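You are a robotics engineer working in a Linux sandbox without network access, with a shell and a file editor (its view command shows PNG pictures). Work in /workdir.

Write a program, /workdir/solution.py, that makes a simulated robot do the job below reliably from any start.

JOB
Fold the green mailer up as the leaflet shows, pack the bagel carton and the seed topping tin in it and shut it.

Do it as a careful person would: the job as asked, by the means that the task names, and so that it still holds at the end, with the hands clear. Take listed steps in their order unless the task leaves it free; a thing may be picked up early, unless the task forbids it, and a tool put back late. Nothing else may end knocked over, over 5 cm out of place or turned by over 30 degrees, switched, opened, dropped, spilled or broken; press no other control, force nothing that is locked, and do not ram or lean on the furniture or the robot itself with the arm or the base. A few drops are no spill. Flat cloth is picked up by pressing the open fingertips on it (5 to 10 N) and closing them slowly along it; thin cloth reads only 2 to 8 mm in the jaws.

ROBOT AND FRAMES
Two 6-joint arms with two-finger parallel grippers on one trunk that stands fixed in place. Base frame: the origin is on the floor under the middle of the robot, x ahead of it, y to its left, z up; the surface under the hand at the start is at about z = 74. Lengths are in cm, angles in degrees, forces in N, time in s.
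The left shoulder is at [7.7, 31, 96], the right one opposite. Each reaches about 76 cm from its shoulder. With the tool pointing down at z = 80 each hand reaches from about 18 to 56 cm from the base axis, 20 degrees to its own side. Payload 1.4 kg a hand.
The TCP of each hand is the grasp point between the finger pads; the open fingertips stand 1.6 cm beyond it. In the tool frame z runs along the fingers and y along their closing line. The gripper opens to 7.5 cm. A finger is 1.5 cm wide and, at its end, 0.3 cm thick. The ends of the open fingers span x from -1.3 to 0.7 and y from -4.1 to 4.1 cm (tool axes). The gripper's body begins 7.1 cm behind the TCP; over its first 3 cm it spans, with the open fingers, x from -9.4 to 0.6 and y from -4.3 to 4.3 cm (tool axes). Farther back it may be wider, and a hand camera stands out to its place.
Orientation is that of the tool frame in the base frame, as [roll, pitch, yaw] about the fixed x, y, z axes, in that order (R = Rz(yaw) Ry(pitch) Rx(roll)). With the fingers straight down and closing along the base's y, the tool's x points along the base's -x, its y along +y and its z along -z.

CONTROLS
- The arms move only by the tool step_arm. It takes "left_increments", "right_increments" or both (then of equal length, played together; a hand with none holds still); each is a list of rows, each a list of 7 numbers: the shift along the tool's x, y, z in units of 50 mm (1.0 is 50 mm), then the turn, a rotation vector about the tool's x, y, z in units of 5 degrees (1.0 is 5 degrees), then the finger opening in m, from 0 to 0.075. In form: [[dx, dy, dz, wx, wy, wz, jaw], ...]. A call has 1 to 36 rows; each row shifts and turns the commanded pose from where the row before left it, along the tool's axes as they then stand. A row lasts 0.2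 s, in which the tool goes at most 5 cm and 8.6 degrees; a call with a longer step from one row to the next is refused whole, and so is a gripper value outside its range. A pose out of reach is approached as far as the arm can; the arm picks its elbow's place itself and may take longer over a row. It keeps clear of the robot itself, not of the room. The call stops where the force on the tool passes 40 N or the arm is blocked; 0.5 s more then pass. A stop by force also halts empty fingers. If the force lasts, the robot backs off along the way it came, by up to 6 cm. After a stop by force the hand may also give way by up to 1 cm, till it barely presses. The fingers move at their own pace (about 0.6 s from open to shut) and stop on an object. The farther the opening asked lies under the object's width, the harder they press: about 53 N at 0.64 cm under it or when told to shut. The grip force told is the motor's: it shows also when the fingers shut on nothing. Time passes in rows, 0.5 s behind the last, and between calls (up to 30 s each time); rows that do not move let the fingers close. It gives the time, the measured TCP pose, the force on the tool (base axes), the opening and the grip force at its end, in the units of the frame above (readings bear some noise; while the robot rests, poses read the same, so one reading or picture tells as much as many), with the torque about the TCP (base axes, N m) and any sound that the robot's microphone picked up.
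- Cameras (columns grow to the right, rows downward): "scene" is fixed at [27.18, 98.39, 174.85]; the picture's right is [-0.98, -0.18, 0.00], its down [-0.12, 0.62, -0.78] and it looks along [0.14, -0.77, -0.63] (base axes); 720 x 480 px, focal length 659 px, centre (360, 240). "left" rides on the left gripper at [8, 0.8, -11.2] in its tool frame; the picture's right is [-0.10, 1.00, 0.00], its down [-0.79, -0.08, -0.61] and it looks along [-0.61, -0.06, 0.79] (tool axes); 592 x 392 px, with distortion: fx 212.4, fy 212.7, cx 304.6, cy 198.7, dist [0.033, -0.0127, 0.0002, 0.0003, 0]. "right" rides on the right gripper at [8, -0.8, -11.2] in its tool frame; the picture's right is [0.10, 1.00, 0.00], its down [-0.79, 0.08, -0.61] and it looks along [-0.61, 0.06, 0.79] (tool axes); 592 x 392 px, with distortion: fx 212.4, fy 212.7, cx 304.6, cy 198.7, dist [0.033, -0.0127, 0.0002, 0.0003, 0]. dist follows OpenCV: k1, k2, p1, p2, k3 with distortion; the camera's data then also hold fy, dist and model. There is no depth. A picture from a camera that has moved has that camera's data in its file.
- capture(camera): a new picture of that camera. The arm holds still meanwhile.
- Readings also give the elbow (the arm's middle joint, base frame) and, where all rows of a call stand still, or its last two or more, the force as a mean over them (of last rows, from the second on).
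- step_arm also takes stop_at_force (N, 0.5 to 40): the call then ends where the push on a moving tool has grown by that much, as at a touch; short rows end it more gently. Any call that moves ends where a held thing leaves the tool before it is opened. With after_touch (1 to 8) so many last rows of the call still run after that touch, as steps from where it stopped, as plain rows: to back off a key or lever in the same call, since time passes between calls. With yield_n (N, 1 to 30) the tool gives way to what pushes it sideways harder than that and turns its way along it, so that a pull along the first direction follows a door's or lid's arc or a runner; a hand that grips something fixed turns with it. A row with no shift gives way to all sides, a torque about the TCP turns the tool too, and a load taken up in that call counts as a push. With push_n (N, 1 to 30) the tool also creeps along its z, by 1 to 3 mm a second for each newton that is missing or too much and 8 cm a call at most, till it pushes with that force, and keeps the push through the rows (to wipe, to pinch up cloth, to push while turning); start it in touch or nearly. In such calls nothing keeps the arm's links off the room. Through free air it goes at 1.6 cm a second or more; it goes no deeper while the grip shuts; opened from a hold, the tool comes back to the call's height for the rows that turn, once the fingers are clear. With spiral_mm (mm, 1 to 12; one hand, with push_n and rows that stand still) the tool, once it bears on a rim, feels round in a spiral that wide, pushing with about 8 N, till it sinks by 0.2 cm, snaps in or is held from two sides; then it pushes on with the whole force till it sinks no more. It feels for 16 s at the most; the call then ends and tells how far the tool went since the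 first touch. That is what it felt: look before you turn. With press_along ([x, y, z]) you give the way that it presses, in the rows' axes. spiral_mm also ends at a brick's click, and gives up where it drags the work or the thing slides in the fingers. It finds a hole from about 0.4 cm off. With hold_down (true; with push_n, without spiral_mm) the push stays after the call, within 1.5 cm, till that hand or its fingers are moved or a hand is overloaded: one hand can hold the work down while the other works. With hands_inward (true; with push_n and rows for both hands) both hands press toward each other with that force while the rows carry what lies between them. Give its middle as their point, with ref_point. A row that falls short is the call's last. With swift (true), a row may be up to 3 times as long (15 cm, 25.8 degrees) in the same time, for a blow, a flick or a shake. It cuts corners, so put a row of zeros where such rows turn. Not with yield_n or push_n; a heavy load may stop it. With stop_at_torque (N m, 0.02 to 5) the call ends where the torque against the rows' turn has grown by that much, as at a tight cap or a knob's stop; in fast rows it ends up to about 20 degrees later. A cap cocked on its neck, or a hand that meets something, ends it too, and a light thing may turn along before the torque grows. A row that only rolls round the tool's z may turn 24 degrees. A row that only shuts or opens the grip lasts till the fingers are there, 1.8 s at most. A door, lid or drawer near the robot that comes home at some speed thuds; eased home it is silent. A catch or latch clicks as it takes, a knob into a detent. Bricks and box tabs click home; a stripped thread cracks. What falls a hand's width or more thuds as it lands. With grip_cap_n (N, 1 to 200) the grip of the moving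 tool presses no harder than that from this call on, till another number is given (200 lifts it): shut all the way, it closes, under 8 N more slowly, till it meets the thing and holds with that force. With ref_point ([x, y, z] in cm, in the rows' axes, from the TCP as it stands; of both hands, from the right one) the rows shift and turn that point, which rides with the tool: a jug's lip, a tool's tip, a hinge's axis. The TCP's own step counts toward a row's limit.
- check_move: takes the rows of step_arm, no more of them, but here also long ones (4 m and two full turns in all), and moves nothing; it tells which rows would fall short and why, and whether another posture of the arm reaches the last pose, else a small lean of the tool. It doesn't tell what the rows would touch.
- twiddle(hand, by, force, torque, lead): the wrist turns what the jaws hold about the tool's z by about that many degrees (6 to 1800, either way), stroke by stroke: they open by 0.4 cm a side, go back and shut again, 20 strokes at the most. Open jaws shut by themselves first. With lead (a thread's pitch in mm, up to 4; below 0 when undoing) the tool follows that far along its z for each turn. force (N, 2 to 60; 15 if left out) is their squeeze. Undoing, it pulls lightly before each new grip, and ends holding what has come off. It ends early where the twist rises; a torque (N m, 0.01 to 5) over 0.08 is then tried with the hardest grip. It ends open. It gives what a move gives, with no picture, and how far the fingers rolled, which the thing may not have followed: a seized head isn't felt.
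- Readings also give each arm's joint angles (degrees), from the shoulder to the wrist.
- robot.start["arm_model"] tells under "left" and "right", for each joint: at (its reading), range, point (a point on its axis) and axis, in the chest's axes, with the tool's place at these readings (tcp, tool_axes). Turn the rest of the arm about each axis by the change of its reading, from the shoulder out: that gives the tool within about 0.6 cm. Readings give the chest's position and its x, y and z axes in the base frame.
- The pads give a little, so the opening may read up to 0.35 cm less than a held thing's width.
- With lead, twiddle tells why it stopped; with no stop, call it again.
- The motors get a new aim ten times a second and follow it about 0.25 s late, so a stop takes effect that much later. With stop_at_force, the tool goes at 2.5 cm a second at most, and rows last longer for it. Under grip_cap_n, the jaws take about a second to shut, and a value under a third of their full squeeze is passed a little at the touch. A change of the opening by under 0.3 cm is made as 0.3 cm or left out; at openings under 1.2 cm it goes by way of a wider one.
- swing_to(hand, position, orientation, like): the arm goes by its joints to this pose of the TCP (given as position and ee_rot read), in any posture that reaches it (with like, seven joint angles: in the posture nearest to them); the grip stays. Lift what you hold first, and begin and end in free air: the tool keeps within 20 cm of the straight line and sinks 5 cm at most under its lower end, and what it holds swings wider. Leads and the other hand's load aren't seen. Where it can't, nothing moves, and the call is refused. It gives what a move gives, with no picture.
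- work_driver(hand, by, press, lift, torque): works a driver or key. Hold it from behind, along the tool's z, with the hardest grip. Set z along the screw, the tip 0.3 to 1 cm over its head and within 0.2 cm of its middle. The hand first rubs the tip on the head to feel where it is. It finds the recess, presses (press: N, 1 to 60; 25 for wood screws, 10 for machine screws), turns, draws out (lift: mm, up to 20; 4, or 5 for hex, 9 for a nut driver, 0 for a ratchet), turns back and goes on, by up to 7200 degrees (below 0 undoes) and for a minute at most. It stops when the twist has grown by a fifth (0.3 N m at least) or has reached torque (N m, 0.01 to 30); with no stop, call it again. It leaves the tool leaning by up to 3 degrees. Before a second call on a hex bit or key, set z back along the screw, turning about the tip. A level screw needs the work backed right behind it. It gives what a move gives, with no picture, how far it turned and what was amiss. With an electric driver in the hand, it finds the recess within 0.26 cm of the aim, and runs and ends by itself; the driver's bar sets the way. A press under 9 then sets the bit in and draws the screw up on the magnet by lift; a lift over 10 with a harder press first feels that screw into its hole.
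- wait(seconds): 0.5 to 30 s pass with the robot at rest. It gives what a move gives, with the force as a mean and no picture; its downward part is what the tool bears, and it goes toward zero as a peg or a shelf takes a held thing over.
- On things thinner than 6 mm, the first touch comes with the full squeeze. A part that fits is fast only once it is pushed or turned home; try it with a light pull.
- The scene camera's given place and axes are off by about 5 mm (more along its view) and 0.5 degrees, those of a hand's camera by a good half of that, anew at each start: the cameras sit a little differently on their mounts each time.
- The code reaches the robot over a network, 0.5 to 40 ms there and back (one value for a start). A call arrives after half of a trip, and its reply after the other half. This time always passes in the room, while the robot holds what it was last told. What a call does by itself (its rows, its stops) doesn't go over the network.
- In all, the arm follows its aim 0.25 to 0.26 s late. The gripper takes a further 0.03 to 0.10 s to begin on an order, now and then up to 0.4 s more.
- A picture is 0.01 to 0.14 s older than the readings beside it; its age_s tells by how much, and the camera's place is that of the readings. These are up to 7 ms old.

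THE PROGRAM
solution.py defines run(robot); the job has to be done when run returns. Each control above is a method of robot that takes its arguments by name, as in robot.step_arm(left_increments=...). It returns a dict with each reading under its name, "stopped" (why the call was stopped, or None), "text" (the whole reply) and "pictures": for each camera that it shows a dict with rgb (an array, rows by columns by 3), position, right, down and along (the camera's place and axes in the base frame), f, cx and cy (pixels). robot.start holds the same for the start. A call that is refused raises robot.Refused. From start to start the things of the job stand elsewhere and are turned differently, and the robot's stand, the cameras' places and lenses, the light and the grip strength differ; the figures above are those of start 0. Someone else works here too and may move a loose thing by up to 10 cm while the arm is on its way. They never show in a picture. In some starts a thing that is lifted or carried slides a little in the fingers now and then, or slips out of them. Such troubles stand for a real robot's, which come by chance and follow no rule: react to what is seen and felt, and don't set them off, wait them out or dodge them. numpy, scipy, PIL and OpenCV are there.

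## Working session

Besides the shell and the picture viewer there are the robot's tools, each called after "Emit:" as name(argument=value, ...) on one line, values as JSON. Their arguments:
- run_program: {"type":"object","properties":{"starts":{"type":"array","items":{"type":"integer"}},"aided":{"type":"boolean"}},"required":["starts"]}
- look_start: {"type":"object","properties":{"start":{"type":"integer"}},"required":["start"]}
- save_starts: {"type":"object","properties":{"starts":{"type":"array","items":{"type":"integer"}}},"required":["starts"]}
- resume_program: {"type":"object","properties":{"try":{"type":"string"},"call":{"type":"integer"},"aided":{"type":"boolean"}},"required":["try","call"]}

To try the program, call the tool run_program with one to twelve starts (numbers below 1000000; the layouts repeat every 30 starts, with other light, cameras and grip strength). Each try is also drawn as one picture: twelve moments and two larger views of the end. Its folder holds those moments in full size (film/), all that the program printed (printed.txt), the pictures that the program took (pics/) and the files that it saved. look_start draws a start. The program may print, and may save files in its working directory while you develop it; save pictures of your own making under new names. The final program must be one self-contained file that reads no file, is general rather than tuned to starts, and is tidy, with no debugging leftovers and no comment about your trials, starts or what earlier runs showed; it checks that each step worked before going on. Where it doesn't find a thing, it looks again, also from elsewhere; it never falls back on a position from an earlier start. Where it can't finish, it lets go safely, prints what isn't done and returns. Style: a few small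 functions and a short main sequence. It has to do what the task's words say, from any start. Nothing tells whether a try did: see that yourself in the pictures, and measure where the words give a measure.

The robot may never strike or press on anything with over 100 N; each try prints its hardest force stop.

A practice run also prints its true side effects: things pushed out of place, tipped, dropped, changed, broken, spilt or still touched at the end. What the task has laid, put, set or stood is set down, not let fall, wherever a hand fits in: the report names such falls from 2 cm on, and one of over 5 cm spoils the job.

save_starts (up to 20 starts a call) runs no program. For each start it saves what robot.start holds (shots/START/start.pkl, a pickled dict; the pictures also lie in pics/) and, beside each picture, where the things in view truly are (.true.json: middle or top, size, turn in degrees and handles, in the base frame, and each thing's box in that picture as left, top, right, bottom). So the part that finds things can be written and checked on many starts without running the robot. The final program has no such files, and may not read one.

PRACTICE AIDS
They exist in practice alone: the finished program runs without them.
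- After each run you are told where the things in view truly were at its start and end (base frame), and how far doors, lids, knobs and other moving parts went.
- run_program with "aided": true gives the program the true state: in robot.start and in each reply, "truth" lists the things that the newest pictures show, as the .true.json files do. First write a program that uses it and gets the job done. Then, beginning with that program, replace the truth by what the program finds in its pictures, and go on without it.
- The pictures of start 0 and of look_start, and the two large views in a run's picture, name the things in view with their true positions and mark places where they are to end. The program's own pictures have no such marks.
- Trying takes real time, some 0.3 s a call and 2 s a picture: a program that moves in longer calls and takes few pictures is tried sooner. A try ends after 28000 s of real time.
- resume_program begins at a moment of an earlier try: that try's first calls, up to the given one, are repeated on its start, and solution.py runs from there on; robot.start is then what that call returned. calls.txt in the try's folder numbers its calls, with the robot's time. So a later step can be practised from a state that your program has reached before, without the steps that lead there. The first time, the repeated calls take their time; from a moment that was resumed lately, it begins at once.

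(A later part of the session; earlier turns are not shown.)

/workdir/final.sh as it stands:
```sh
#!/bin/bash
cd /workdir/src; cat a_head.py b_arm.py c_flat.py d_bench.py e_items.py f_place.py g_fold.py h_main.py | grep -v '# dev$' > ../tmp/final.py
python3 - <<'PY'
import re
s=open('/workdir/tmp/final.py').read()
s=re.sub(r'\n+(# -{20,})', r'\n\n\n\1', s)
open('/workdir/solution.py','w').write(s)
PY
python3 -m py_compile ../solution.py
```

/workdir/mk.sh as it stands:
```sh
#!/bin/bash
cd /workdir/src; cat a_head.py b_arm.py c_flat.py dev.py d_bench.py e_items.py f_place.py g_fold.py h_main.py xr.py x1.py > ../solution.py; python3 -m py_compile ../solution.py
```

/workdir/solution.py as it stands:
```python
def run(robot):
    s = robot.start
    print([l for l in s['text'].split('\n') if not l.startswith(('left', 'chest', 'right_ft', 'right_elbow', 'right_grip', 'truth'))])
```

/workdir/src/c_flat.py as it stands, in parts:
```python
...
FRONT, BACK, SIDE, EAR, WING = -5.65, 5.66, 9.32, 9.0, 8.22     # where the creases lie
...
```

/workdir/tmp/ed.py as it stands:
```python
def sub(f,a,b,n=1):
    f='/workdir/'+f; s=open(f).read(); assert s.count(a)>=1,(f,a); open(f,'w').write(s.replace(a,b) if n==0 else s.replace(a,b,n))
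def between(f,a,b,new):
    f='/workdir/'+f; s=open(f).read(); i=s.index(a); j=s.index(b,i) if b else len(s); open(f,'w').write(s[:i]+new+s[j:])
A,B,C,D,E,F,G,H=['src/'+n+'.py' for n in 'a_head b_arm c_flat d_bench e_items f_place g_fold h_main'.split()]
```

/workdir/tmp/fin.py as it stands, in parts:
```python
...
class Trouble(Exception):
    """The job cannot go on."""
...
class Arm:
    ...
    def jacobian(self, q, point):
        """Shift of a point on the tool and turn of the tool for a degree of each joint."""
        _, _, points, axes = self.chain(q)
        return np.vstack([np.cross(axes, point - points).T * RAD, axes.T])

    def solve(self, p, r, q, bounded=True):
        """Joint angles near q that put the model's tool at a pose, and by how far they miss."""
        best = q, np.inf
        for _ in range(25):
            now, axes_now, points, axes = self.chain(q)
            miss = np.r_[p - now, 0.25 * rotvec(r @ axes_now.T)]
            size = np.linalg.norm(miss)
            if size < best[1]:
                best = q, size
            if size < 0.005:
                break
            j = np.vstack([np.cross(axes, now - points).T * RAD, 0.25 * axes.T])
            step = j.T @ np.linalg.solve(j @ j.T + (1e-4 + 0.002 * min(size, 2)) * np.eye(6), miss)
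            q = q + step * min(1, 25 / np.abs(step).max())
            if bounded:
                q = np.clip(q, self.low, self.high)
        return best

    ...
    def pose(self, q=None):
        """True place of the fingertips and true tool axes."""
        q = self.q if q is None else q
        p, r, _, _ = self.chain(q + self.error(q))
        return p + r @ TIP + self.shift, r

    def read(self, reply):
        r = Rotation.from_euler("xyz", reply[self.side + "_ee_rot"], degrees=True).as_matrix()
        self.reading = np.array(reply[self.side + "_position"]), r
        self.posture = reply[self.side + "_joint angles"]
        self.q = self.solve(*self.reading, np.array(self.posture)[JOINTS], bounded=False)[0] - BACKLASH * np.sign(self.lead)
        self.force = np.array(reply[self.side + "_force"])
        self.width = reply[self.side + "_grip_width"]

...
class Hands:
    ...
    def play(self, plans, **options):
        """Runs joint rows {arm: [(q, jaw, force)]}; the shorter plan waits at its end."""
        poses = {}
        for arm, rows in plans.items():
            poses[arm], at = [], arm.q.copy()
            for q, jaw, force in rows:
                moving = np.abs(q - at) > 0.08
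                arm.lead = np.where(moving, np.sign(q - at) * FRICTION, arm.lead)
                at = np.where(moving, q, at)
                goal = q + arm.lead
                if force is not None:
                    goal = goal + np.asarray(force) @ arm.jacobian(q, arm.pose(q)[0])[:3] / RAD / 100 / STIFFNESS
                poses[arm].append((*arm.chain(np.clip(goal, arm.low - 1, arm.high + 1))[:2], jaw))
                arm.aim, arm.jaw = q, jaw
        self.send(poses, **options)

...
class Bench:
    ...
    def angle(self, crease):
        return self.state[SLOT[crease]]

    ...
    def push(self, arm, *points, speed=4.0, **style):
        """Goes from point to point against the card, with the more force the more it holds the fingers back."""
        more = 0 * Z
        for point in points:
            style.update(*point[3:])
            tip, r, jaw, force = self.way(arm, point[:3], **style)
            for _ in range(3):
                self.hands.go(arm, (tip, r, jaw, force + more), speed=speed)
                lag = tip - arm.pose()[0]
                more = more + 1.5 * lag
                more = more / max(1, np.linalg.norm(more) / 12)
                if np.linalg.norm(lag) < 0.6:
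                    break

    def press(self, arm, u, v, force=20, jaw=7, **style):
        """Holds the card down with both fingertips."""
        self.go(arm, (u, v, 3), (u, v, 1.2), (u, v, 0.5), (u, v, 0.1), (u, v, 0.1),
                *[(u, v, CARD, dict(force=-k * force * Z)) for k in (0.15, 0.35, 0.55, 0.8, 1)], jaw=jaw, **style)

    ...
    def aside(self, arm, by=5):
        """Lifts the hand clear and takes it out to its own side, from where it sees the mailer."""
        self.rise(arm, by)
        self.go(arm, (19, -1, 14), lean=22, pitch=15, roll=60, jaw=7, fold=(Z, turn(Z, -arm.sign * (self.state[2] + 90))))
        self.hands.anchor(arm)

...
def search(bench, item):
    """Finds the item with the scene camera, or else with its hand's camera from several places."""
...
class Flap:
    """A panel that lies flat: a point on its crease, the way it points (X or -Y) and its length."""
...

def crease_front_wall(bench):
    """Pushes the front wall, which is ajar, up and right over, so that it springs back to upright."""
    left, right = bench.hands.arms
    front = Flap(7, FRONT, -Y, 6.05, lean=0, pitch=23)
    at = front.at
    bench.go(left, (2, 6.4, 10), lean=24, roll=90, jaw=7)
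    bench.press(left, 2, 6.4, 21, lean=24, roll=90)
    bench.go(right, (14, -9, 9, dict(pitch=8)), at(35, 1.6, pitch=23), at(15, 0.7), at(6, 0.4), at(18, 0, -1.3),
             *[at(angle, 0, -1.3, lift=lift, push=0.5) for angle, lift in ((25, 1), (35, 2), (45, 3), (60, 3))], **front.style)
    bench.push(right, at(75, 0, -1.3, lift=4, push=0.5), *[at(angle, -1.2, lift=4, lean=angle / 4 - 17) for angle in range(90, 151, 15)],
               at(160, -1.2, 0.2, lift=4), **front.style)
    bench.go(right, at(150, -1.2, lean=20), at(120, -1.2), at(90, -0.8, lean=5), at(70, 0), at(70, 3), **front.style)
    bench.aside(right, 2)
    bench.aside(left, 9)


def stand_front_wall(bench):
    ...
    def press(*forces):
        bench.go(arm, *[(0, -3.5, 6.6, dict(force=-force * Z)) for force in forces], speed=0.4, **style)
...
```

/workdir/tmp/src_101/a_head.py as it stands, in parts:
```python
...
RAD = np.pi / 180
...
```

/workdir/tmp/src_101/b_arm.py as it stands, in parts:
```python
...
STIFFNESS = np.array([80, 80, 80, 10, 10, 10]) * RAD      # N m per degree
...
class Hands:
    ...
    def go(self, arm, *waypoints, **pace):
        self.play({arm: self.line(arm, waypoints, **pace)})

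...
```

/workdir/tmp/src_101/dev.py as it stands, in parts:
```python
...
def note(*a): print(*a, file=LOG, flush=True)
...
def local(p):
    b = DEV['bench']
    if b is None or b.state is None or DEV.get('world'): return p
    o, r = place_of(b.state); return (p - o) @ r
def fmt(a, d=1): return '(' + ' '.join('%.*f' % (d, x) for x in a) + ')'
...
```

```bash
cd /workdir/tmp && cat > p1.py <<'EOF'
from ed import *
sub(B,'''    def solve(self, p, r, q, bounded=True):''','''    def give(self, q):
        """How far each joint, and how far the fingertips, give way to a newton on them along each axis."""
        shifts = self.jacobian(q, self.pose(q)[0])[:3]
        degrees = shifts / RAD / 100 / STIFFNESS
        return degrees, degrees @ shifts.T

    def solve(self, p, r, q, bounded=True):''')
sub(B,"goal = goal + np.asarray(force) @ arm.jacobian(q, arm.pose(q)[0])[:3] / RAD / 100 / STIFFNESS","goal = goal + force @ arm.give(q)[0]")
between(D,"                lag = tip - arm.pose()[0]","    def press(self",'''                lag = tip - arm.pose()[0]
                if np.linalg.norm(lag) > 2.2:
                    raise Trouble("the fingers are caught on the card")
                more = more + np.linalg.solve(arm.give(arm.aim)[1] + 0.55 * np.eye(3), lag)
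                more = more / max(1, np.linalg.norm(more) / 12)
                note('   more', fmt(local(more) - local(0 * X)))  # dev
                if np.linalg.norm(lag) < 0.6 or lag @ force < 0:
                    break

''')
between(G,"def crease_front_wall","    bench.aside(right, 2)\n    bench.aside(left, 9)",'''def crease_front_wall(bench):
    """Pushes the front wall, which is ajar, up and right over, so that it springs back to upright."""
    def lift(angle):
        return np.interp(angle - bench.angle("front"), (-10, 0, 20, 35, 50), (0, 1, 3, 3, 4))
    left, right = bench.hands.arms
    front = Flap(7, FRONT, -Y, 6.05, lean=0, pitch=23)
    at = front.at
    bench.go(left, (2, 6.4, 10), lean=24, roll=90, jaw=7)
    bench.press(left, 2, 6.4, 21, lean=24, roll=90)
    bench.go(right, (14, -9, 9, dict(pitch=8)), at(35, 1.6, pitch=23), at(15, 0.7), at(6, 0.4), at(18, 0, -1.3),
             *[at(angle, 0, -1.3, lift=lift(angle), push=0.5) for angle in (25, 35, 45, 60)], **front.style)
    bench.push(right, at(75, 0, -1.3, lift=lift(75), push=0.5),
               *[at(angle, -1.2, lift=lift(angle), lean=angle / 4 - 17) for angle in range(90, 151, 15)],
               at(160, -1.2, 0.2, lift=4), **front.style)
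    bench.go(right, at(150, -1.2, lean=20), at(120, -1.2), at(90, -0.8, lean=5), at(70, 0), at(70, 3), **front.style)
''')
EOF
python3 p1.py; cd ..; for r in 095_start12 095_start28 100_start63 101_start68 103_start109; do echo $r $(awk '/STAGE front/{p=1} /STAGE rfe/{p=0} p' runs/$r/log.txt | grep -A1 -E "SEE.*front=2[0-9]" | sed -n 2p | awk '{print $1-1}'); done
cat > src/x1.py <<'EOF'
FROM, UNTIL, SLOW, STRICT = ('100_start63', 171, 'front'), 'front', (), False
def custom(b, items):
    stand_front_wall(b); note('AGAIN'); crease_front_wall(b)
EOF
./mk.sh
```

```text
095_start12 130
095_start28 146
100_start63 171
101_start68 137
103_start109 144
```

Emit:
resume_program(try="100_start63", call=171, aided=true)

```text
start 63: the program ran to its end; ended at 286 s after 45 calls; force stops 0; side effects: none; picture: runs/109_start63/film.png
truly, at the start (base frame, cm): green mailer middle [43.3, -11.9, 74.1], turned 45.0 degrees; bagel carton middle [56.2, 24.9, 75.1], turned -47.0 degrees; green mailer inside top [43.0, -11.6, 74.3], turned 45.0 degrees; seed topping tin middle [60.6, -44.1, 74.8], turned -171.0 degrees; green mailer right lid wing middle [38.5, 8.0, 74.1], turned to 0.0 degrees (shut 90.0, open 0.0); green mailer tuck flap middle [25.2, 6.4, 74.1], turned to -0.0 degrees (shut 90.0, open 0.0); green mailer lid middle [31.0, 0.5, 74.1], turned to -0.0 degrees (shut 90.0, open 0.0); green mailer right back ear middle [45.4, 2.4, 74.1], turned to 0.0 degrees (shut 90.0, open 0.0); green mailer back wall middle [37.1, -5.6, 74.1], turned to -0.0 degrees (shut 90.0, open 0.0); green mailer left lid wing middle [23.5, -6.9, 74.1], turned to 0.0 degrees (shut 90.0, open 0.0); green mailer left back ear middle [29.0, -13.8, 74.1],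 turned to 0.0 degrees (shut 90.0, open 0.0); green mailer right outer wall middle [52.2, -3.1, 74.1], turned to -0.0 degrees (shut 90.0, open 0.0); green mailer right wall top middle [54.6, -0.6, 74.1], turned to 0.0 degrees (shut 90.0, open 0.0); green mailer right inner wall middle [57.1, 1.8, 74.1], turned to 0.0 degrees (shut 90.0, open 0.0); green mailer left outer wall middle [34.4, -20.7, 74.1], turned to -0.0 degrees (shut 90.0, open 0.0); green mailer left inner wall middle [29.5, -25.5, 74.1], turned to 0.0 degrees (shut 90.0, open 0.0)
truly, at the end (base frame, cm): green mailer middle [39.1, 2.9, 74.1], turned -48.0 degrees; bagel carton middle [48.0, 36.8, 75.1], turned 1.0 degrees; green mailer inside top [39.4, 3.1, 74.3], turned -48.0 degrees; seed topping tin middle [60.6, -44.1, 74.8], turned -171.0 degrees; green mailer right front ear middle [41.6, -10.1, 77.1], turned to -25.2 degrees (shut 90.0, open 0.0); green mailer left back ear middle [39.5, 15.4, 76.7], turned to 89.0 degrees (shut 90.0, open 0.0); green mailer left lid wing middle [45.0, 22.4, 74.2], turned to 0.1 degrees (shut 90.0, open 0.0); green mailer left wall top middle [28.4, 14.7, 74.2], turned to 0.2 degrees (shut 90.0, open 0.0); green mailer left outer wall middle [30.7, 12.1, 74.2], turned to 0.0 degrees (shut 90.0, open 0.0); green mailer left inner wall middle [26.1, 17.3, 74.2], turned to 0.0 degrees (shut 90.0, open 0.0); green mailer front wall middle [34.8, -1.0, 77.3], turned to 87.3 degrees (shut 90.0, open 0.0); green mailer right outer wall middle [47.5, -6.4, 74.2], turned to 0.0 degrees (shut 90.0, open 0.0); green mailer right wall top middle [49.8, -9.0, 74.2], turned to 0.1 degrees (shut 90.0, open 0.0); green mailer right inner wall middle [52.1, -11.5, 74.2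], turned to 0.0 degrees (shut 90.0, open 0.0); green mailer back wall middle [45.7, 8.8, 74.1], turned to -0.0 degrees (shut 90.0, open 0.0); green mailer lid middle [52.1, 14.6, 74.2], turned to 0.1 degrees (shut 90.0, open 0.0)
truly, parts that move: green mailer right lid wing turns from 90 (shut) to 0 (open) degrees: 0 at the start, 0 to 0.1 on the way, 0.1 at the end; green mailer tuck flap turns from 90 (shut) to 0 (open) degrees: -0 at the start, -0 to -0 on the way, 0 at the end; green mailer lid turns from 90 (shut) to 0 (open) degrees: -0 at the start, -0 to 0.1 on the way, 0.1 at the end; green mailer right back ear turns from 90 (shut) to 0 (open) degrees: 0 at the start, 0 to 172 on the way, 89.3 at the end; green mailer back wall turns from 90 (shut) to 0 (open) degrees: -0 at the start, -0.1 to 7.3 on the way, -0 at the end; green mailer left lid wing turns from 90 (shut) to 0 (open) degrees: 0 at the start, 0 to 0.1 on the way, 0.1 at the end; green mailer left back ear turns from 90 (shut) to 0 (open) degrees: 0 at the start, 0 to 172 on the way, 89 at the end; green mailer right outer wall turns from 90 (shut) to 0 (open) degrees: -0 at the start, -0 to 0.5 on the way, 0 at the end
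The mailer is folded, packed and shut.
```

```bash
cd /workdir && cat > cr.sh <<'EOF'
#!/bin/bash
for d in $(ls -d /workdir/runs/* | sort | tail -${1:-1}); do echo == $(basename $d); python3 - $d <<'PY'
import sys,re
t=open(sys.argv[1]+'/log.txt').read(); t=t[:t.index('STAGE rfe')] if 'STAGE rfe' in t else t
t=t.split('\n'); o=[]
for i,l in enumerate(t):
    if l.startswith('   more'):
        p=t[i-1]; fw=re.search(r'fw=(\d+)',p); e=re.search(r'e\((.*?)\)',p)[1].split()
        o.append((fw[1] if fw else '=')+'(%s,%s)'%(e[1],e[2]))
    elif 'front=' in l and o: print(' '.join(o), '->', re.search(r'front=(\S+)',l)[1]); o=[]
    elif 'TROUBLE' in l or 'stopped' in l: print(l[:200])
PY
done
EOF
chmod +x cr.sh; ./cr.sh
```

```text
== 109_start63
74(0.2,-0.0) 87(-0.3,-0.2) 103(-0.3,-0.1) 120(-0.2,-0.0) 135(-0.3,0.1) 140(-0.8,0.7) 142(-0.7,0.6) 144(-0.6,0.5) 147(-0.8,0.8) 149(-0.7,0.7) 152(-0.6,0.5) -> 85/84
=(-0.0,-0.2) 96(0.3,-0.0) 114(0.7,0.2) 125(0.4,0.2) 140(0.4,0.2) 146(-0.1,0.7) 148(0.0,0.5) 152(-0.2,0.7) 155(-0.1,0.5) -> 89/87
```

```bash
cd /workdir && sed -i "s/('100_start63', 171,/('095_start28', 146,/" src/x1.py && ./mk.sh && head -1 src/x1.py
```

```text
FROM, UNTIL, SLOW, STRICT = ('095_start28', 146, 'front'), 'front', (), False
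```

Emit:
resume_program(try="095_start28", call=146, aided=true)

```text
start 28: the program ran to its end; ended at 266 s after 45 calls; force stops 0; side effects: none; picture: runs/110_start28/film.png
truly, at the start (base frame, cm): green mailer middle [41.9, -17.9, 74.1], turned 34.0 degrees; bagel carton middle [31.2, 18.8, 75.1], turned -90.0 degrees; green mailer inside top [41.7, -17.6, 74.3], turned 34.0 degrees; seed topping tin middle [28.7, -48.7, 74.8], turned -67.0 degrees; green mailer tuck flap middle [27.6, 3.4, 74.1], turned to -0.0 degrees (shut 90.0, open 0.0); green mailer lid middle [32.2, -3.4, 74.1], turned to -0.0 degrees (shut 90.0, open 0.0); green mailer left lid wing middle [23.4, -9.3, 74.1], turned to 0.0 degrees (shut 90.0, open 0.0); green mailer right lid wing middle [40.9, 2.5, 74.1], turned to 0.0 degrees (shut 90.0, open 0.0); green mailer back wall middle [37.0, -10.6, 74.1], turned to -0.0 degrees (shut 90.0, open 0.0); green mailer left back ear middle [27.5, -17.1, 74.1], turned to 0.0 degrees (shut 90.0, open 0.0); green mailer left front ear middle [37.2, -31.5, 74.1], turned to -0.0 degrees (shut 90.0, open 0.0); green mailer left inner wall middle [25.8, -28.7, 74.1], turned to 0.0 degrees (shut 90.0, open 0.0); green mailer left wall top middle [28.6, -26.8, 74.1], turned to 0.0 degrees (shut 90.0, open 0.0); green mailer right back ear middle [46.6, -4.3, 74.1], turned to 0.0 degrees (shut 90.0, open 0.0); green mailer left outer wall middle [31.5, -24.9, 74.1], turned to -0.0 degrees (shut 90.0, open 0.0); green mailer front wall middle [46.8, -25.2, 74.1], turned to 0.0 degrees (shut 90.0, open 0.0)
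truly, at the end (base frame, cm): green mailer middle [39.2, 3.1, 74.2], turned -48.0 degrees; bagel carton middle [34.5, 37.6, 75.1], turned 0.0 degrees; green mailer inside top [39.5, 3.4, 74.3], turned -48.0 degrees; seed topping tin middle [28.7, -48.7, 74.8], turned -67.0 degrees; green mailer right front ear middle [41.6, -9.8, 77.1], turned to -27.3 degrees (shut 90.0, open 0.0); green mailer left back ear middle [39.7, 15.6, 76.7], turned to 89.2 degrees (shut 90.0, open 0.0); green mailer left lid wing middle [45.3, 22.6, 74.2], turned to 0.1 degrees (shut 90.0, open 0.0); green mailer left wall top middle [28.6, 15.1, 74.2], turned to 0.1 degrees (shut 90.0, open 0.0); green mailer left outer wall middle [30.9, 12.5, 74.2], turned to -0.0 degrees (shut 90.0, open 0.0); green mailer left inner wall middle [26.3, 17.6, 74.2], turned to 0.0 degrees (shut 90.0, open 0.0); green mailer front wall middle [34.9, -0.7, 77.3], turned to 88.0 degrees (shut 90.0, open 0.0); green mailer right outer wall middle [47.6, -6.2, 74.2], turned to 0.0 degrees (shut 90.0, open 0.0); green mailer right wall top middle [49.9, -8.8, 74.2], turned to 0.1 degrees (shut 90.0, open 0.0); green mailer right inner wall middle [52.2, -11.3, 74.2], turned to -0.0 degrees (shut 90.0, open 0.0); green mailer back wall middle [45.8, 9.0, 74.1], turned to -0.0 degrees (shut 90.0, open 0.0); green mailer lid middle [52.3, 14.8, 74.2], turned to 0.1 degrees (shut 90.0, open 0.0)
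truly, parts that move: green mailer tuck flap turns from 90 (shut) to 0 (open) degrees: -0 at the start, -0 to -0 on the way, 0 at the end; green mailer lid turns from 90 (shut) to 0 (open) degrees: -0 at the start, -1.2 to 0.1 on the way, 0.1 at the end; green mailer left lid wing turns from 90 (shut) to 0 (open) degrees: 0 at the start, 0 to 0.1 on the way, 0.1 at the end; green mailer right lid wing turns from 90 (shut) to 0 (open) degrees: 0 at the start, 0 to 0.3 on the way, 0.3 at the end; green mailer back wall turns from 90 (shut) to 0 (open) degrees: -0 at the start, -0 to 8.8 on the way, -0 at the end; green mailer left back ear turns from 90 (shut) to 0 (open) degrees: 0 at the start, 0 to 172 on the way, 89.2 at the end; green mailer left front ear turns from 90 (shut) to 0 (open) degrees: -0 at the start, -60.5 to 0.5 on the way, -27.3 at the end; green mailer left inner wall turns from 90 (shut) to 0 (open) degrees: 0 at the start, 0 to 0 on the way, 0 at the end
The mailer is folded, packed and shut.
```

```bash
cd /workdir && sed -i "s/('095_start28', 146,/('103_start109', 144,/" src/x1.py && ./mk.sh && head -1 src/x1.py
```

```text
FROM, UNTIL, SLOW, STRICT = ('103_start109', 144, 'front'), 'front', (), False
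```

Emit:
resume_program(try="103_start109", call=144, aided=true)

```text
start 109: the program ran to its end; ended at 250 s after 46 calls; force stops 0; side effects: none; picture: runs/111_start109/film.png
truly, at the start (base frame, cm): green mailer middle [47.1, -4.1, 74.1], turned -139.0 degrees; bagel carton middle [39.6, 23.3, 75.1], turned 93.0 degrees; green mailer inside top [47.3, -4.4, 74.3], turned -139.0 degrees; seed topping tin middle [36.5, -30.5, 74.8], turned -178.0 degrees; green mailer right inner wall middle [32.5, -16.9, 74.1], turned to 0.0 degrees (shut 90.0, open 0.0); green mailer right wall top middle [35.1, -14.7, 74.1], turned to 0.0 degrees (shut 90.0, open 0.0); green mailer right outer wall middle [37.7, -12.4, 74.1], turned to -0.0 degrees (shut 90.0, open 0.0); green mailer right front ear middle [32.7, -5.2, 74.1], turned to -0.0 degrees (shut 90.0, open 0.0); green mailer right back ear middle [44.1, -18.2, 74.1], turned to 0.0 degrees (shut 90.0, open 0.0); green mailer front wall middle [41.3, 2.5, 74.1], turned to 0.0 degrees (shut 90.0, open 0.0); green mailer right lid wing middle [50.7, -24.2, 74.1], turned to 0.0 degrees (shut 90.0, open 0.0); green mailer back wall middle [52.9, -10.8, 74.1], turned to -0.0 degrees (shut 90.0, open 0.0); green mailer left front ear middle [50.0, 10.0, 74.1], turned to -0.0 degrees (shut 90.0, open 0.0); green mailer lid middle [58.6, -17.3, 74.1], turned to -0.0 degrees (shut 90.0, open 0.0); green mailer left outer wall middle [56.5, 4.1, 74.1], turned to -0.0 degrees (shut 90.0, open 0.0); green mailer left back ear middle [61.4, -3.1, 74.1], turned to 0.0 degrees (shut 90.0, open 0.0)
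truly, at the end (base frame, cm): green mailer middle [39.2, 3.0, 74.2], turned -48.0 degrees; bagel carton middle [39.9, 37.9, 75.1], turned 179.0 degrees; green mailer inside top [39.5, 3.2, 74.3], turned -48.0 degrees; seed topping tin middle [37.1, -33.9, 74.8], turned 175.0 degrees; green mailer right front ear middle [41.8, -9.9, 77.1], turned to -22.6 degrees (shut 90.0, open 0.0); green mailer left back ear middle [39.5, 15.5, 76.7], turned to 88.7 degrees (shut 90.0, open 0.0); green mailer left lid wing middle [45.0, 22.5, 74.2], turned to -0.0 degrees (shut 90.0, open 0.0); green mailer left wall top middle [28.4, 14.8, 74.2], turned to 0.2 degrees (shut 90.0, open 0.0); green mailer left outer wall middle [30.8, 12.2, 74.2], turned to -0.0 degrees (shut 90.0, open 0.0); green mailer front wall middle [34.9, -0.9, 77.3], turned to 88.3 degrees (shut 90.0, open 0.0); green mailer left inner wall middle [26.1, 17.3, 74.2], turned to 0.1 degrees (shut 90.0, open 0.0); green mailer right outer wall middle [47.6, -6.3, 74.2], turned to -0.0 degrees (shut 90.0, open 0.0); green mailer right wall top middle [49.9, -8.9, 74.2], turned to 0.1 degrees (shut 90.0, open 0.0); green mailer right inner wall middle [52.2, -11.4, 74.2], turned to 0.0 degrees (shut 90.0, open 0.0); green mailer back wall middle [45.7, 8.9, 74.2], turned to -0.0 degrees (shut 90.0, open 0.0); green mailer lid middle [52.1, 14.7, 74.2], turned to 0.1 degrees (shut 90.0, open 0.0)
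truly, parts that move: green mailer right inner wall turns from 90 (shut) to 0 (open) degrees: 0 at the start, 0 to 0 on the way, 0 at the end; green mailer right wall top turns from 90 (shut) to 0 (open) degrees: 0 at the start, 0 to 0.1 on the way, 0.1 at the end; green mailer right outer wall turns from 90 (shut) to 0 (open) degrees: -0 at the start, -0 to 0.7 on the way, -0 at the end; green mailer right front ear turns from 90 (shut) to 0 (open) degrees: -0 at the start, -51.1 to 0.1 on the way, -22.6 at the end; green mailer right back ear turns from 90 (shut) to 0 (open) degrees: 0 at the start, 0 to 172 on the way, 89.4 at the end; green mailer front wall turns from 90 (shut) to 0 (open) degrees: 0 at the start, 0 to 153 on the way, 88.3 at the end; green mailer right lid wing turns from 90 (shut) to 0 (open) degrees: 0 at the start, 0 to 0.1 on the way, 0.1 at the end; green mailer back wall turns from 90 (shut) to 0 (open) degrees: -0 at the start, -0.1 to 9.5 on the way, -0 at the end
The mailer is folded, packed and shut.
```

```bash
cd /workdir && ./cr.sh 2
```

```text
== 110_start28
76(0.3,0.0) 87(-0.4,-0.2) 105(-0.2,-0.2) 122(-0.2,-0.2) 136(-0.4,-0.0) 141(-0.9,0.6) 144(-0.7,0.4) 145(-0.7,0.4) 148(-0.9,0.7) 150(-0.8,0.6) 154(-0.7,0.4) -> 86/84
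=(0.0,-0.1) 99(0.5,0.2) 115(0.8,0.2) 127(0.5,0.2) 142(0.3,-0.0) 147(-0.2,0.6) 149(-0.1,0.4) 153(-0.3,0.7) 156(-0.2,0.4) -> 89/88
== 111_start109
76(0.5,0.1) 86(-0.2,-0.1) 102(-0.3,-0.1) 121(-0.0,-0.1) 135(-0.2,0.0) 141(-0.7,0.6) 143(-0.6,0.4) =(-0.5,0.4) 147(-0.7,0.7) 148(-0.6,0.6) 150(-0.6,0.5) -> 85/84
=(0.2,-0.2) 98(0.5,0.1) 114(0.8,0.4) 126(0.7,0.3) 140(0.6,0.2) 146(0.1,0.6) 147(0.2,0.5) 149(-0.1,0.8) 152(-0.0,0.6) 153(0.0,0.5) -> 89/88
```

```bash
cd /workdir && for f in runs/08[4-9]_*/log.txt runs/09*/log.txt runs/1*/log.txt; do awk -v f=$f '/^STAGE/{s=$2} /passed its limit|blocked/{match($0,/stopped.*/); print substr(f,6,12), s, substr($0,1,60), substr($0,RSTART+8,95)}' $f; done | sed 's/  */ /g; s/the force on the tool passed its limit//; s/(the readings.*//' | cut -c1-170; echo; for f in runs/09[2-5]*/log.txt runs/10[01]*/log.txt; do grep -h TROUBLE $f | sed 's/ [0-9]*$//' ; done | sort | uniq -c
```

```text
092_start13/ front 131 L(-1.9 6.4 0.6) e(0.1 -0.0 0.3) F(-1 -1 1) j7.0/0 M(35. in row 6 (left hand):  at 40 N 
092_start18/ front 131 L(-1.4 6.5 0.7) e(0.6 0.1 0.4) F(2 1 1) j7.0/0 stopped in row 8 (left hand): the arm was blocked (hand on something outside); the commanded pose is
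095_start12/ front 144 R(7.1 -4.1 3.8) e(0.1 -0.9 -0.4) F(0 -0 1) j0.0/36 M(40 in row 1 (right hand): the arm was blocked (hand on something outside); the commanded pose 
097_start12/ shut 489 R(0.7 -0.6 10.5) e(-1.3 2.3 2.3) F(-0 0 2) j4.2/0 M(46. in row 1 (right hand): the arm was blocked; the commanded pose is now the measured one 
100_start64/ shut 459 R(0.3 -3.6 6.4) e(0.3 -0.1 0.0) F(-4 3 -1) j0.0/0 tf=88 in row 15 (right hand):  at 40 N 

      1 TROUBLE a place is out of reach
     12 TROUBLE an arm was stopped
      4 TROUBLE something slipped from the fingers
      1 TROUBLE the bagel carton is not to be seen
      3 TROUBLE the lid does not stay shut
      4 TROUBLE the right back ear does not stand
```

```bash
cd /workdir && cat > tmp/mont.py <<'EOF'
import sys, glob, os, cv2, numpy as np
# for each run: the right hand's last picture of the open tray (taken just before the flap is tucked), and the last one of the shut box
tiles=[]
for d in sorted(glob.glob(sys.argv[1])):
    right=sorted(glob.glob(d+'/pics/*_right.png'))
    def yellow(p):
        im=cv2.imread(p).astype(float)+1; n=im/(im.sum(-1,keepdims=True)+30); b,g,r=np.moveaxis(n,-1,0)
        return ((r-2*g+b>0.12)[60:300,150:450]).sum()
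    p=[q for q in right[-12:] if yellow(q)>150][-1]
    a,b=cv2.imread(p)[40:300,150:450],cv2.imread(right[-1])[40:300,220:480]
    t=cv2.resize(np.hstack([a,b]),None,fx=0.75,fy=0.75,interpolation=cv2.INTER_AREA); t=np.uint8(255*(t/255.)**0.75)
    cv2.putText(t,os.path.basename(d)[4:]+' '+os.path.basename(p)[:3]+'/'+os.path.basename(right[-1])[:3],(4,14),0,0.5,(0,255,255),1); tiles.append(t)
while len(tiles)%3: tiles.append(0*tiles[0])
cv2.imwrite('/workdir/tmp/m.png',np.vstack([np.hstack(tiles[i:i+3]) for i in range(0,len(tiles),3)]))
EOF
python3 tmp/mont.py 'runs/102_*'
```

```text
(no output)
```

View /workdir/tmp/m.png

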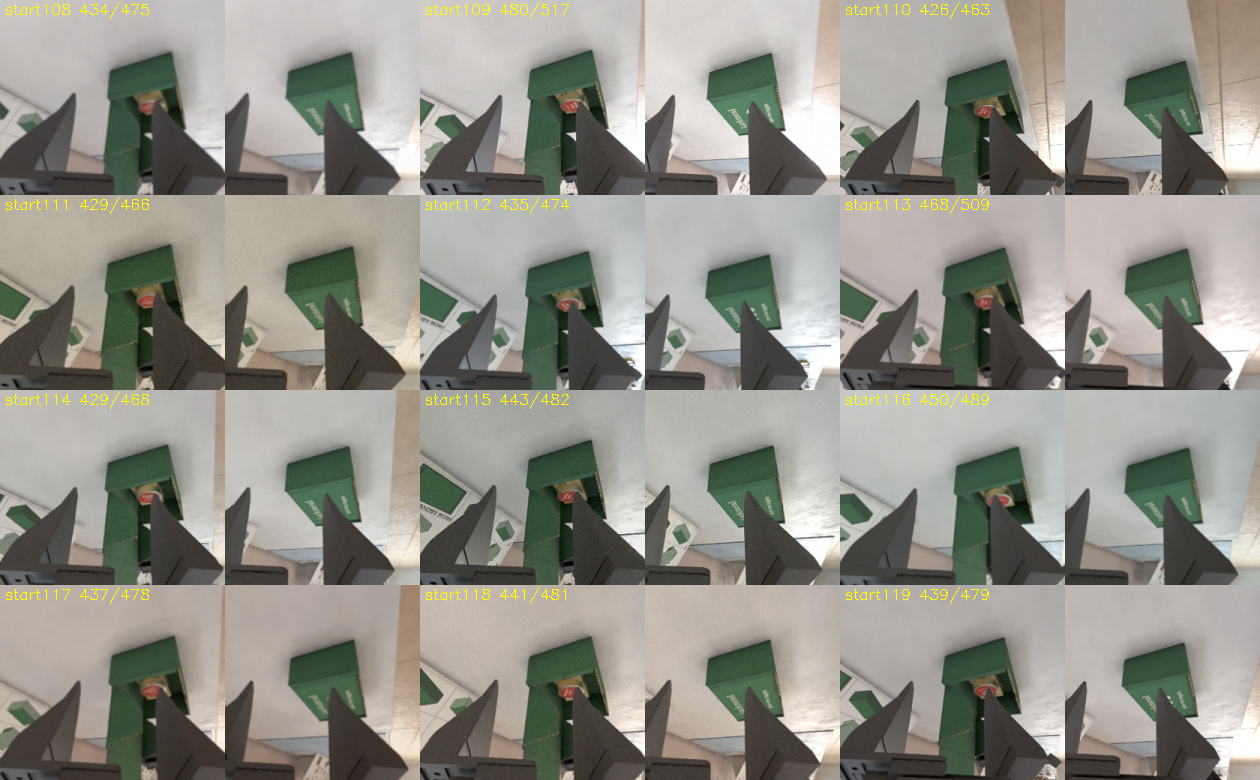

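```bash
cd /workdir && echo "FROM, UNTIL, SLOW, STRICT = None, 'shut', (), False" > src/x1.py && cp -r src tmp/src_112 && ./final.sh && cp solution.py tmp/final_112.py && diff tmp/final_102.py solution.py | grep -c '^[<>]'; grep -cE "note\(|DEV|compare|trace|keep\(|snapshot|open\(|pickle|truth|# dev" solution.py; md5sum solution.py
```

```text
21
0
ebb1dd64a31611acb786c46b4f775110  solution.py
```

Emit:
run_program(starts=[120,121,122,123,124,125,126,127,128,129,130,131])

```text
start 120: the program ran to its end; ended at 576 s after 456 calls; force stops 0; side effects: none; picture: runs/112_start120/film.png
truly, at the start (base frame, cm): green mailer middle [51.6, 0.7, 74.1], turned 144.0 degrees; bagel carton middle [40.9, 23.3, 75.1], turned 174.0 degrees; green mailer inside top [51.3, 0.4, 74.3], turned 144.0 degrees; seed topping tin middle [59.4, -34.9, 74.8], turned 91.0 degrees; green mailer right inner wall middle [35.8, 12.0, 74.1], turned to 0.0 degrees (shut 90.0, open 0.0); green mailer right wall top middle [38.6, 10.0, 74.1], turned to 0.0 degrees (shut 90.0, open 0.0); green mailer right back ear middle [37.2, 0.4, 74.1], turned to 0.0 degrees (shut 90.0, open 0.0); green mailer right outer wall middle [41.4, 8.0, 74.1], turned to -0.0 degrees (shut 90.0, open 0.0); green mailer right lid wing middle [32.8, -7.4, 74.1], turned to 0.0 degrees (shut 90.0, open 0.0); green mailer right front ear middle [47.3, 14.4, 74.1], turned to -0.0 degrees (shut 90.0, open 0.0); green mailer tuck flap middle [36.6, -20.2, 74.1], turned to -0.0 degrees (shut 90.0, open 0.0); green mailer back wall middle [46.4, -6.5, 74.1], turned to -0.0 degrees (shut 90.0, open 0.0); green mailer lid middle [41.4, -13.5, 74.1], turned to -0.0 degrees (shut 90.0, open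 0.0); green mailer front wall middle [56.7, 7.8, 74.1], turned to 0.0 degrees (shut 90.0, open 0.0); green mailer left lid wing middle [49.9, -19.6, 74.1], turned to 0.0 degrees (shut 90.0, open 0.0)
truly, at the end (base frame, cm): green mailer right wall top middle [39.7, -10.3, 80.5], turned to 79.5 degrees (shut 90.0, open 0.0); green mailer left wall top middle [40.0, 7.7, 80.5], turned to 84.8 degrees (shut 90.0, open 0.0); green mailer right outer wall middle [39.7, -10.7, 77.3], turned to 89.7 degrees (shut 90.0, open 0.0); green mailer left outer wall middle [40.0, 8.0, 77.3], turned to 89.6 degrees (shut 90.0, open 0.0); green mailer right inner wall middle [39.7, -10.0, 77.5], turned to 99.7 degrees (shut 90.0, open 0.0); green mailer left inner wall middle [40.0, 7.3, 77.4], turned to 94.5 degrees (shut 90.0, open 0.0); green mailer lid middle [39.9, -1.3, 80.2], turned to 91.3 degrees (shut 90.0, open 0.0); green mailer tuck flap middle [34.4, -1.2, 77.2], turned to 88.3 degrees (shut 90.0, open 0.0); green mailer front wall middle [34.1, -1.2, 77.3], turned to 89.3 degrees (shut 90.0, open 0.0); green mailer back wall middle [45.4, -1.4, 77.3], turned to 91.1 degrees (shut 90.0, open 0.0)
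truly, parts that move: green mailer right inner wall turns from 90 (shut) to 0 (open) degrees: 0 at the start, 0 to 105.3 on the way, 99.7 at the end; green mailer right wall top turns from 90 (shut) to 0 (open) degrees: 0 at the start, 0 to 91.6 on the way, 79.5 at the end; green mailer right back ear turns from 90 (shut) to 0 (open) degrees: 0 at the start, 0 to 172 on the way, 89.5 at the end; green mailer right outer wall turns from 90 (shut) to 0 (open) degrees: -0 at the start, -0 to 90.4 on the way, 89.7 at the end; green mailer right lid wing turns from 90 (shut) to 0 (open) degrees: 0 at the start, 0 to 172 on the way, 103 at the end; green mailer right front ear turns from 90 (shut) to 0 (open) degrees: -0 at the start, -47 to 172 on the way, 89.5 at the end; green mailer tuck flap turns from 90 (shut) to 0 (open) degrees: -0 at the start, -0 to 115.2 on the way, 88.3 at the end; green mailer back wall turns from 90 (shut) to 0 (open) degrees: -0 at the start, -0.1 to 91.1 on the way, 91.1 at the end
The mailer is folded, packed and shut.

start 121: the program ran to its end; ended at 552 s after 463 calls; force stops 0; side effects: none; picture: runs/112_start121/film.png
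truly, at the start (base frame, cm): green mailer middle [37.5, -7.0, 74.1], turned -91.0 degrees; bagel carton middle [49.2, 28.5, 75.1], turned 33.0 degrees; green mailer inside top [37.9, -7.0, 74.3], turned -91.0 degrees; seed topping tin middle [47.7, -26.5, 74.8], turned -11.0 degrees; green mailer left inner wall middle [37.7, 12.4, 74.1], turned to 0.0 degrees (shut 90.0, open 0.0); green mailer left wall top middle [37.7, 9.0, 74.1], turned to 0.0 degrees (shut 90.0, open 0.0); green mailer left front ear middle [29.0, 4.6, 74.1], turned to -0.0 degrees (shut 90.0, open 0.0); green mailer left outer wall middle [37.6, 5.5, 74.1], turned to -0.0 degrees (shut 90.0, open 0.0); green mailer left back ear middle [46.3, 4.4, 74.1], turned to 0.0 degrees (shut 90.0, open 0.0); green mailer front wall middle [28.7, -6.9, 74.1], turned to 0.0 degrees (shut 90.0, open 0.0); green mailer back wall middle [46.3, -7.1, 74.1], turned to -0.0 degrees (shut 90.0, open 0.0); green mailer left lid wing middle [55.1, 3.3, 74.1], turned to 0.0 degrees (shut 90.0, open 0.0); green mailer right inner wall middle [37.3, -26.4, 74.1], turned to 0.0 degrees (shut 90.0, open 0.0); green mailer lid middle [54.9, -7.2, 74.1], turned to -0.0 degrees (shut 90.0, open 0.0); green mailer right front ear middle [28.7, -18.4, 74.1], turned to -0.0 degrees (shut 90.0, open 0.0); green mailer right outer wall middle [37.3, -19.5, 74.1], turned to -0.0 degrees (shut 90.0, open 0.0)
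truly, at the end (base frame, cm): green mailer right wall top middle [39.2, -9.7, 80.5], turned to 79.0 degrees (shut 90.0, open 0.0); green mailer left wall top middle [39.7, 8.3, 80.5], turned to 80.6 degrees (shut 90.0, open 0.0); green mailer right outer wall middle [39.2, -10.0, 77.3], turned to 89.7 degrees (shut 90.0, open 0.0); green mailer left outer wall middle [39.7, 8.7, 77.3], turned to 89.6 degrees (shut 90.0, open 0.0); green mailer right inner wall middle [39.3, -9.3, 77.5], turned to 100.2 degrees (shut 90.0, open 0.0); green mailer left inner wall middle [39.7, 8.0, 77.5], turned to 98.7 degrees (shut 90.0, open 0.0); green mailer lid middle [39.5, -0.7, 80.2], turned to 91.4 degrees (shut 90.0, open 0.0); green mailer tuck flap middle [34.1, -0.6, 77.2], turned to 88.2 degrees (shut 90.0, open 0.0); green mailer front wall middle [33.8, -0.5, 77.3], turned to 89.3 degrees (shut 90.0, open 0.0); leaflet middle [81.0, 10.0, 87.3], turned -96.0 degrees
truly, parts that move: green mailer left inner wall turns from 90 (shut) to 0 (open) degrees: 0 at the start, 0 to 108 on the way, 98.7 at the end; green mailer left wall top turns from 90 (shut) to 0 (open) degrees: 0 at the start, 0 to 92.3 on the way, 80.6 at the end; green mailer left front ear turns from 90 (shut) to 0 (open) degrees: -0 at the start, -52.7 to 172 on the way, 89.5 at the end; green mailer left outer wall turns from 90 (shut) to 0 (open) degrees: -0 at the start, -0 to 90.4 on the way, 89.6 at the end; green mailer left back ear turns from 90 (shut) to 0 (open) degrees: 0 at the start, 0 to 172 on the way, 89.5 at the end; green mailer front wall turns from 90 (shut) to 0 (open) degrees: 0 at the start, 0 to 154 on the way, 89.3 at the end; green mailer back wall turns from 90 (shut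) to 0 (open) degrees: -0 at the start, -0 to 91 on the way, 91 at the end; green mailer left lid wing turns from 90 (shut) to 0 (open) degrees: 0 at the start, 0 to 172 on the way, 102.1 at the end
The mailer is folded, packed and shut.

start 122: the program ran to its end; ended at 588 s after 456 calls; force stops 0; side effects: none; picture: runs/112_start122/film.png
truly, at the start (base frame, cm): green mailer middle [52.1, -19.0, 74.1], turned 38.0 degrees; bagel carton middle [57.1, 22.1, 75.1], turned -165.0 degrees; green mailer inside top [51.9, -18.7, 74.3], turned 38.0 degrees; seed topping tin middle [56.2, -43.6, 74.8], turned 158.0 degrees; green mailer left inner wall middle [36.8, -30.8, 74.1], turned to 0.0 degrees (shut 90.0, open 0.0); green mailer left wall top middle [39.5, -28.7, 74.1], turned to 0.0 degrees (shut 90.0, open 0.0); green mailer left outer wall middle [42.2, -26.6, 74.1], turned to -0.0 degrees (shut 90.0, open 0.0); green mailer left front ear middle [48.3, -32.9, 74.1], turned to -0.0 degrees (shut 90.0, open 0.0); green mailer tuck flap middle [36.4, 1.4, 74.1], turned to -0.0 degrees (shut 90.0, open 0.0); green mailer left back ear middle [37.7, -19.1, 74.1], turned to 0.0 degrees (shut 90.0, open 0.0)
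truly, at the end (base frame, cm): green mailer right wall top middle [39.0, -10.2, 80.5], turned to 79.5 degrees (shut 90.0, open 0.0); green mailer left wall top middle [40.1, 7.8, 80.5], turned to 80.2 degrees (shut 90.0, open 0.0); green mailer right outer wall middle [39.0, -10.5, 77.3], turned to 89.7 degrees (shut 90.0, open 0.0); green mailer left outer wall middle [40.1, 8.2, 77.3], turned to 89.6 degrees (shut 90.0, open 0.0); green mailer right inner wall middle [39.0, -9.8, 77.5], turned to 99.7 degrees (shut 90.0, open 0.0); green mailer left inner wall middle [40.0, 7.5, 77.5], turned to 99.1 degrees (shut 90.0, open 0.0); green mailer lid middle [39.6, -1.2, 80.2], turned to 91.4 degrees (shut 90.0, open 0.0); green mailer front wall middle [33.9, -0.8, 77.3], turned to 89.4 degrees (shut 90.0, open 0.0); green mailer tuck flap middle [34.2, -0.8, 77.2], turned to 88.2 degrees (shut 90.0, open 0.0)
truly, parts that move: green mailer left inner wall turns from 90 (shut) to 0 (open) degrees: 0 at the start, 0 to 107.8 on the way, 99.1 at the end; green mailer left wall top turns from 90 (shut) to 0 (open) degrees: 0 at the start, 0 to 90.8 on the way, 80.2 at the end; green mailer left outer wall turns from 90 (shut) to 0 (open) degrees: -0 at the start, -0 to 90.4 on the way, 89.6 at the end; green mailer left front ear turns from 90 (shut) to 0 (open) degrees: -0 at the start, -51.2 to 172 on the way, 89.5 at the end; green mailer tuck flap turns from 90 (shut) to 0 (open) degrees: -0 at the start, -0 to 115.2 on the way, 88.2 at the end; green mailer left back ear turns from 90 (shut) to 0 (open) degrees: 0 at the start, 0 to 172 on the way, 89.5 at the end; green mailer left lid wing turns from 90 (shut) to 0 (open) degrees: 0 at the start, 0 to 172 on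 the way, 103 at the end; green mailer front wall turns from 90 (shut) to 0 (open) degrees: 0 at the start, 0 to 153.5 on the way, 89.4 at the end
The mailer is folded, packed and shut.

start 123: the program ran to its end; ended at 574 s after 452 calls; force stops 0; side effects: none; picture: runs/112_start123/film.png
truly, at the start (base frame, cm): green mailer middle [43.3, -11.9, 74.1], turned 45.0 degrees; bagel carton middle [56.2, 24.9, 75.1], turned -47.0 degrees; green mailer inside top [43.0, -11.6, 74.3], turned 45.0 degrees; seed topping tin middle [60.6, -44.1, 74.8], turned -171.0 degrees; green mailer left inner wall middle [29.5, -25.5, 74.1], turned to 0.0 degrees (shut 90.0, open 0.0); green mailer left wall top middle [31.9, -23.1, 74.1], turned to 0.0 degrees (shut 90.0, open 0.0); green mailer left front ear middle [41.2, -26.1, 74.1], turned to -0.0 degrees (shut 90.0, open 0.0); green mailer left outer wall middle [34.4, -20.7, 74.1], turned to -0.0 degrees (shut 90.0, open 0.0); green mailer right lid wing middle [38.5, 8.0, 74.1], turned to 0.0 degrees (shut 90.0, open 0.0); green mailer tuck flap middle [25.2, 6.4, 74.1], turned to -0.0 degrees (shut 90.0, open 0.0); green mailer left back ear middle [29.0, -13.8, 74.1], turned to 0.0 degrees (shut 90.0, open 0.0)
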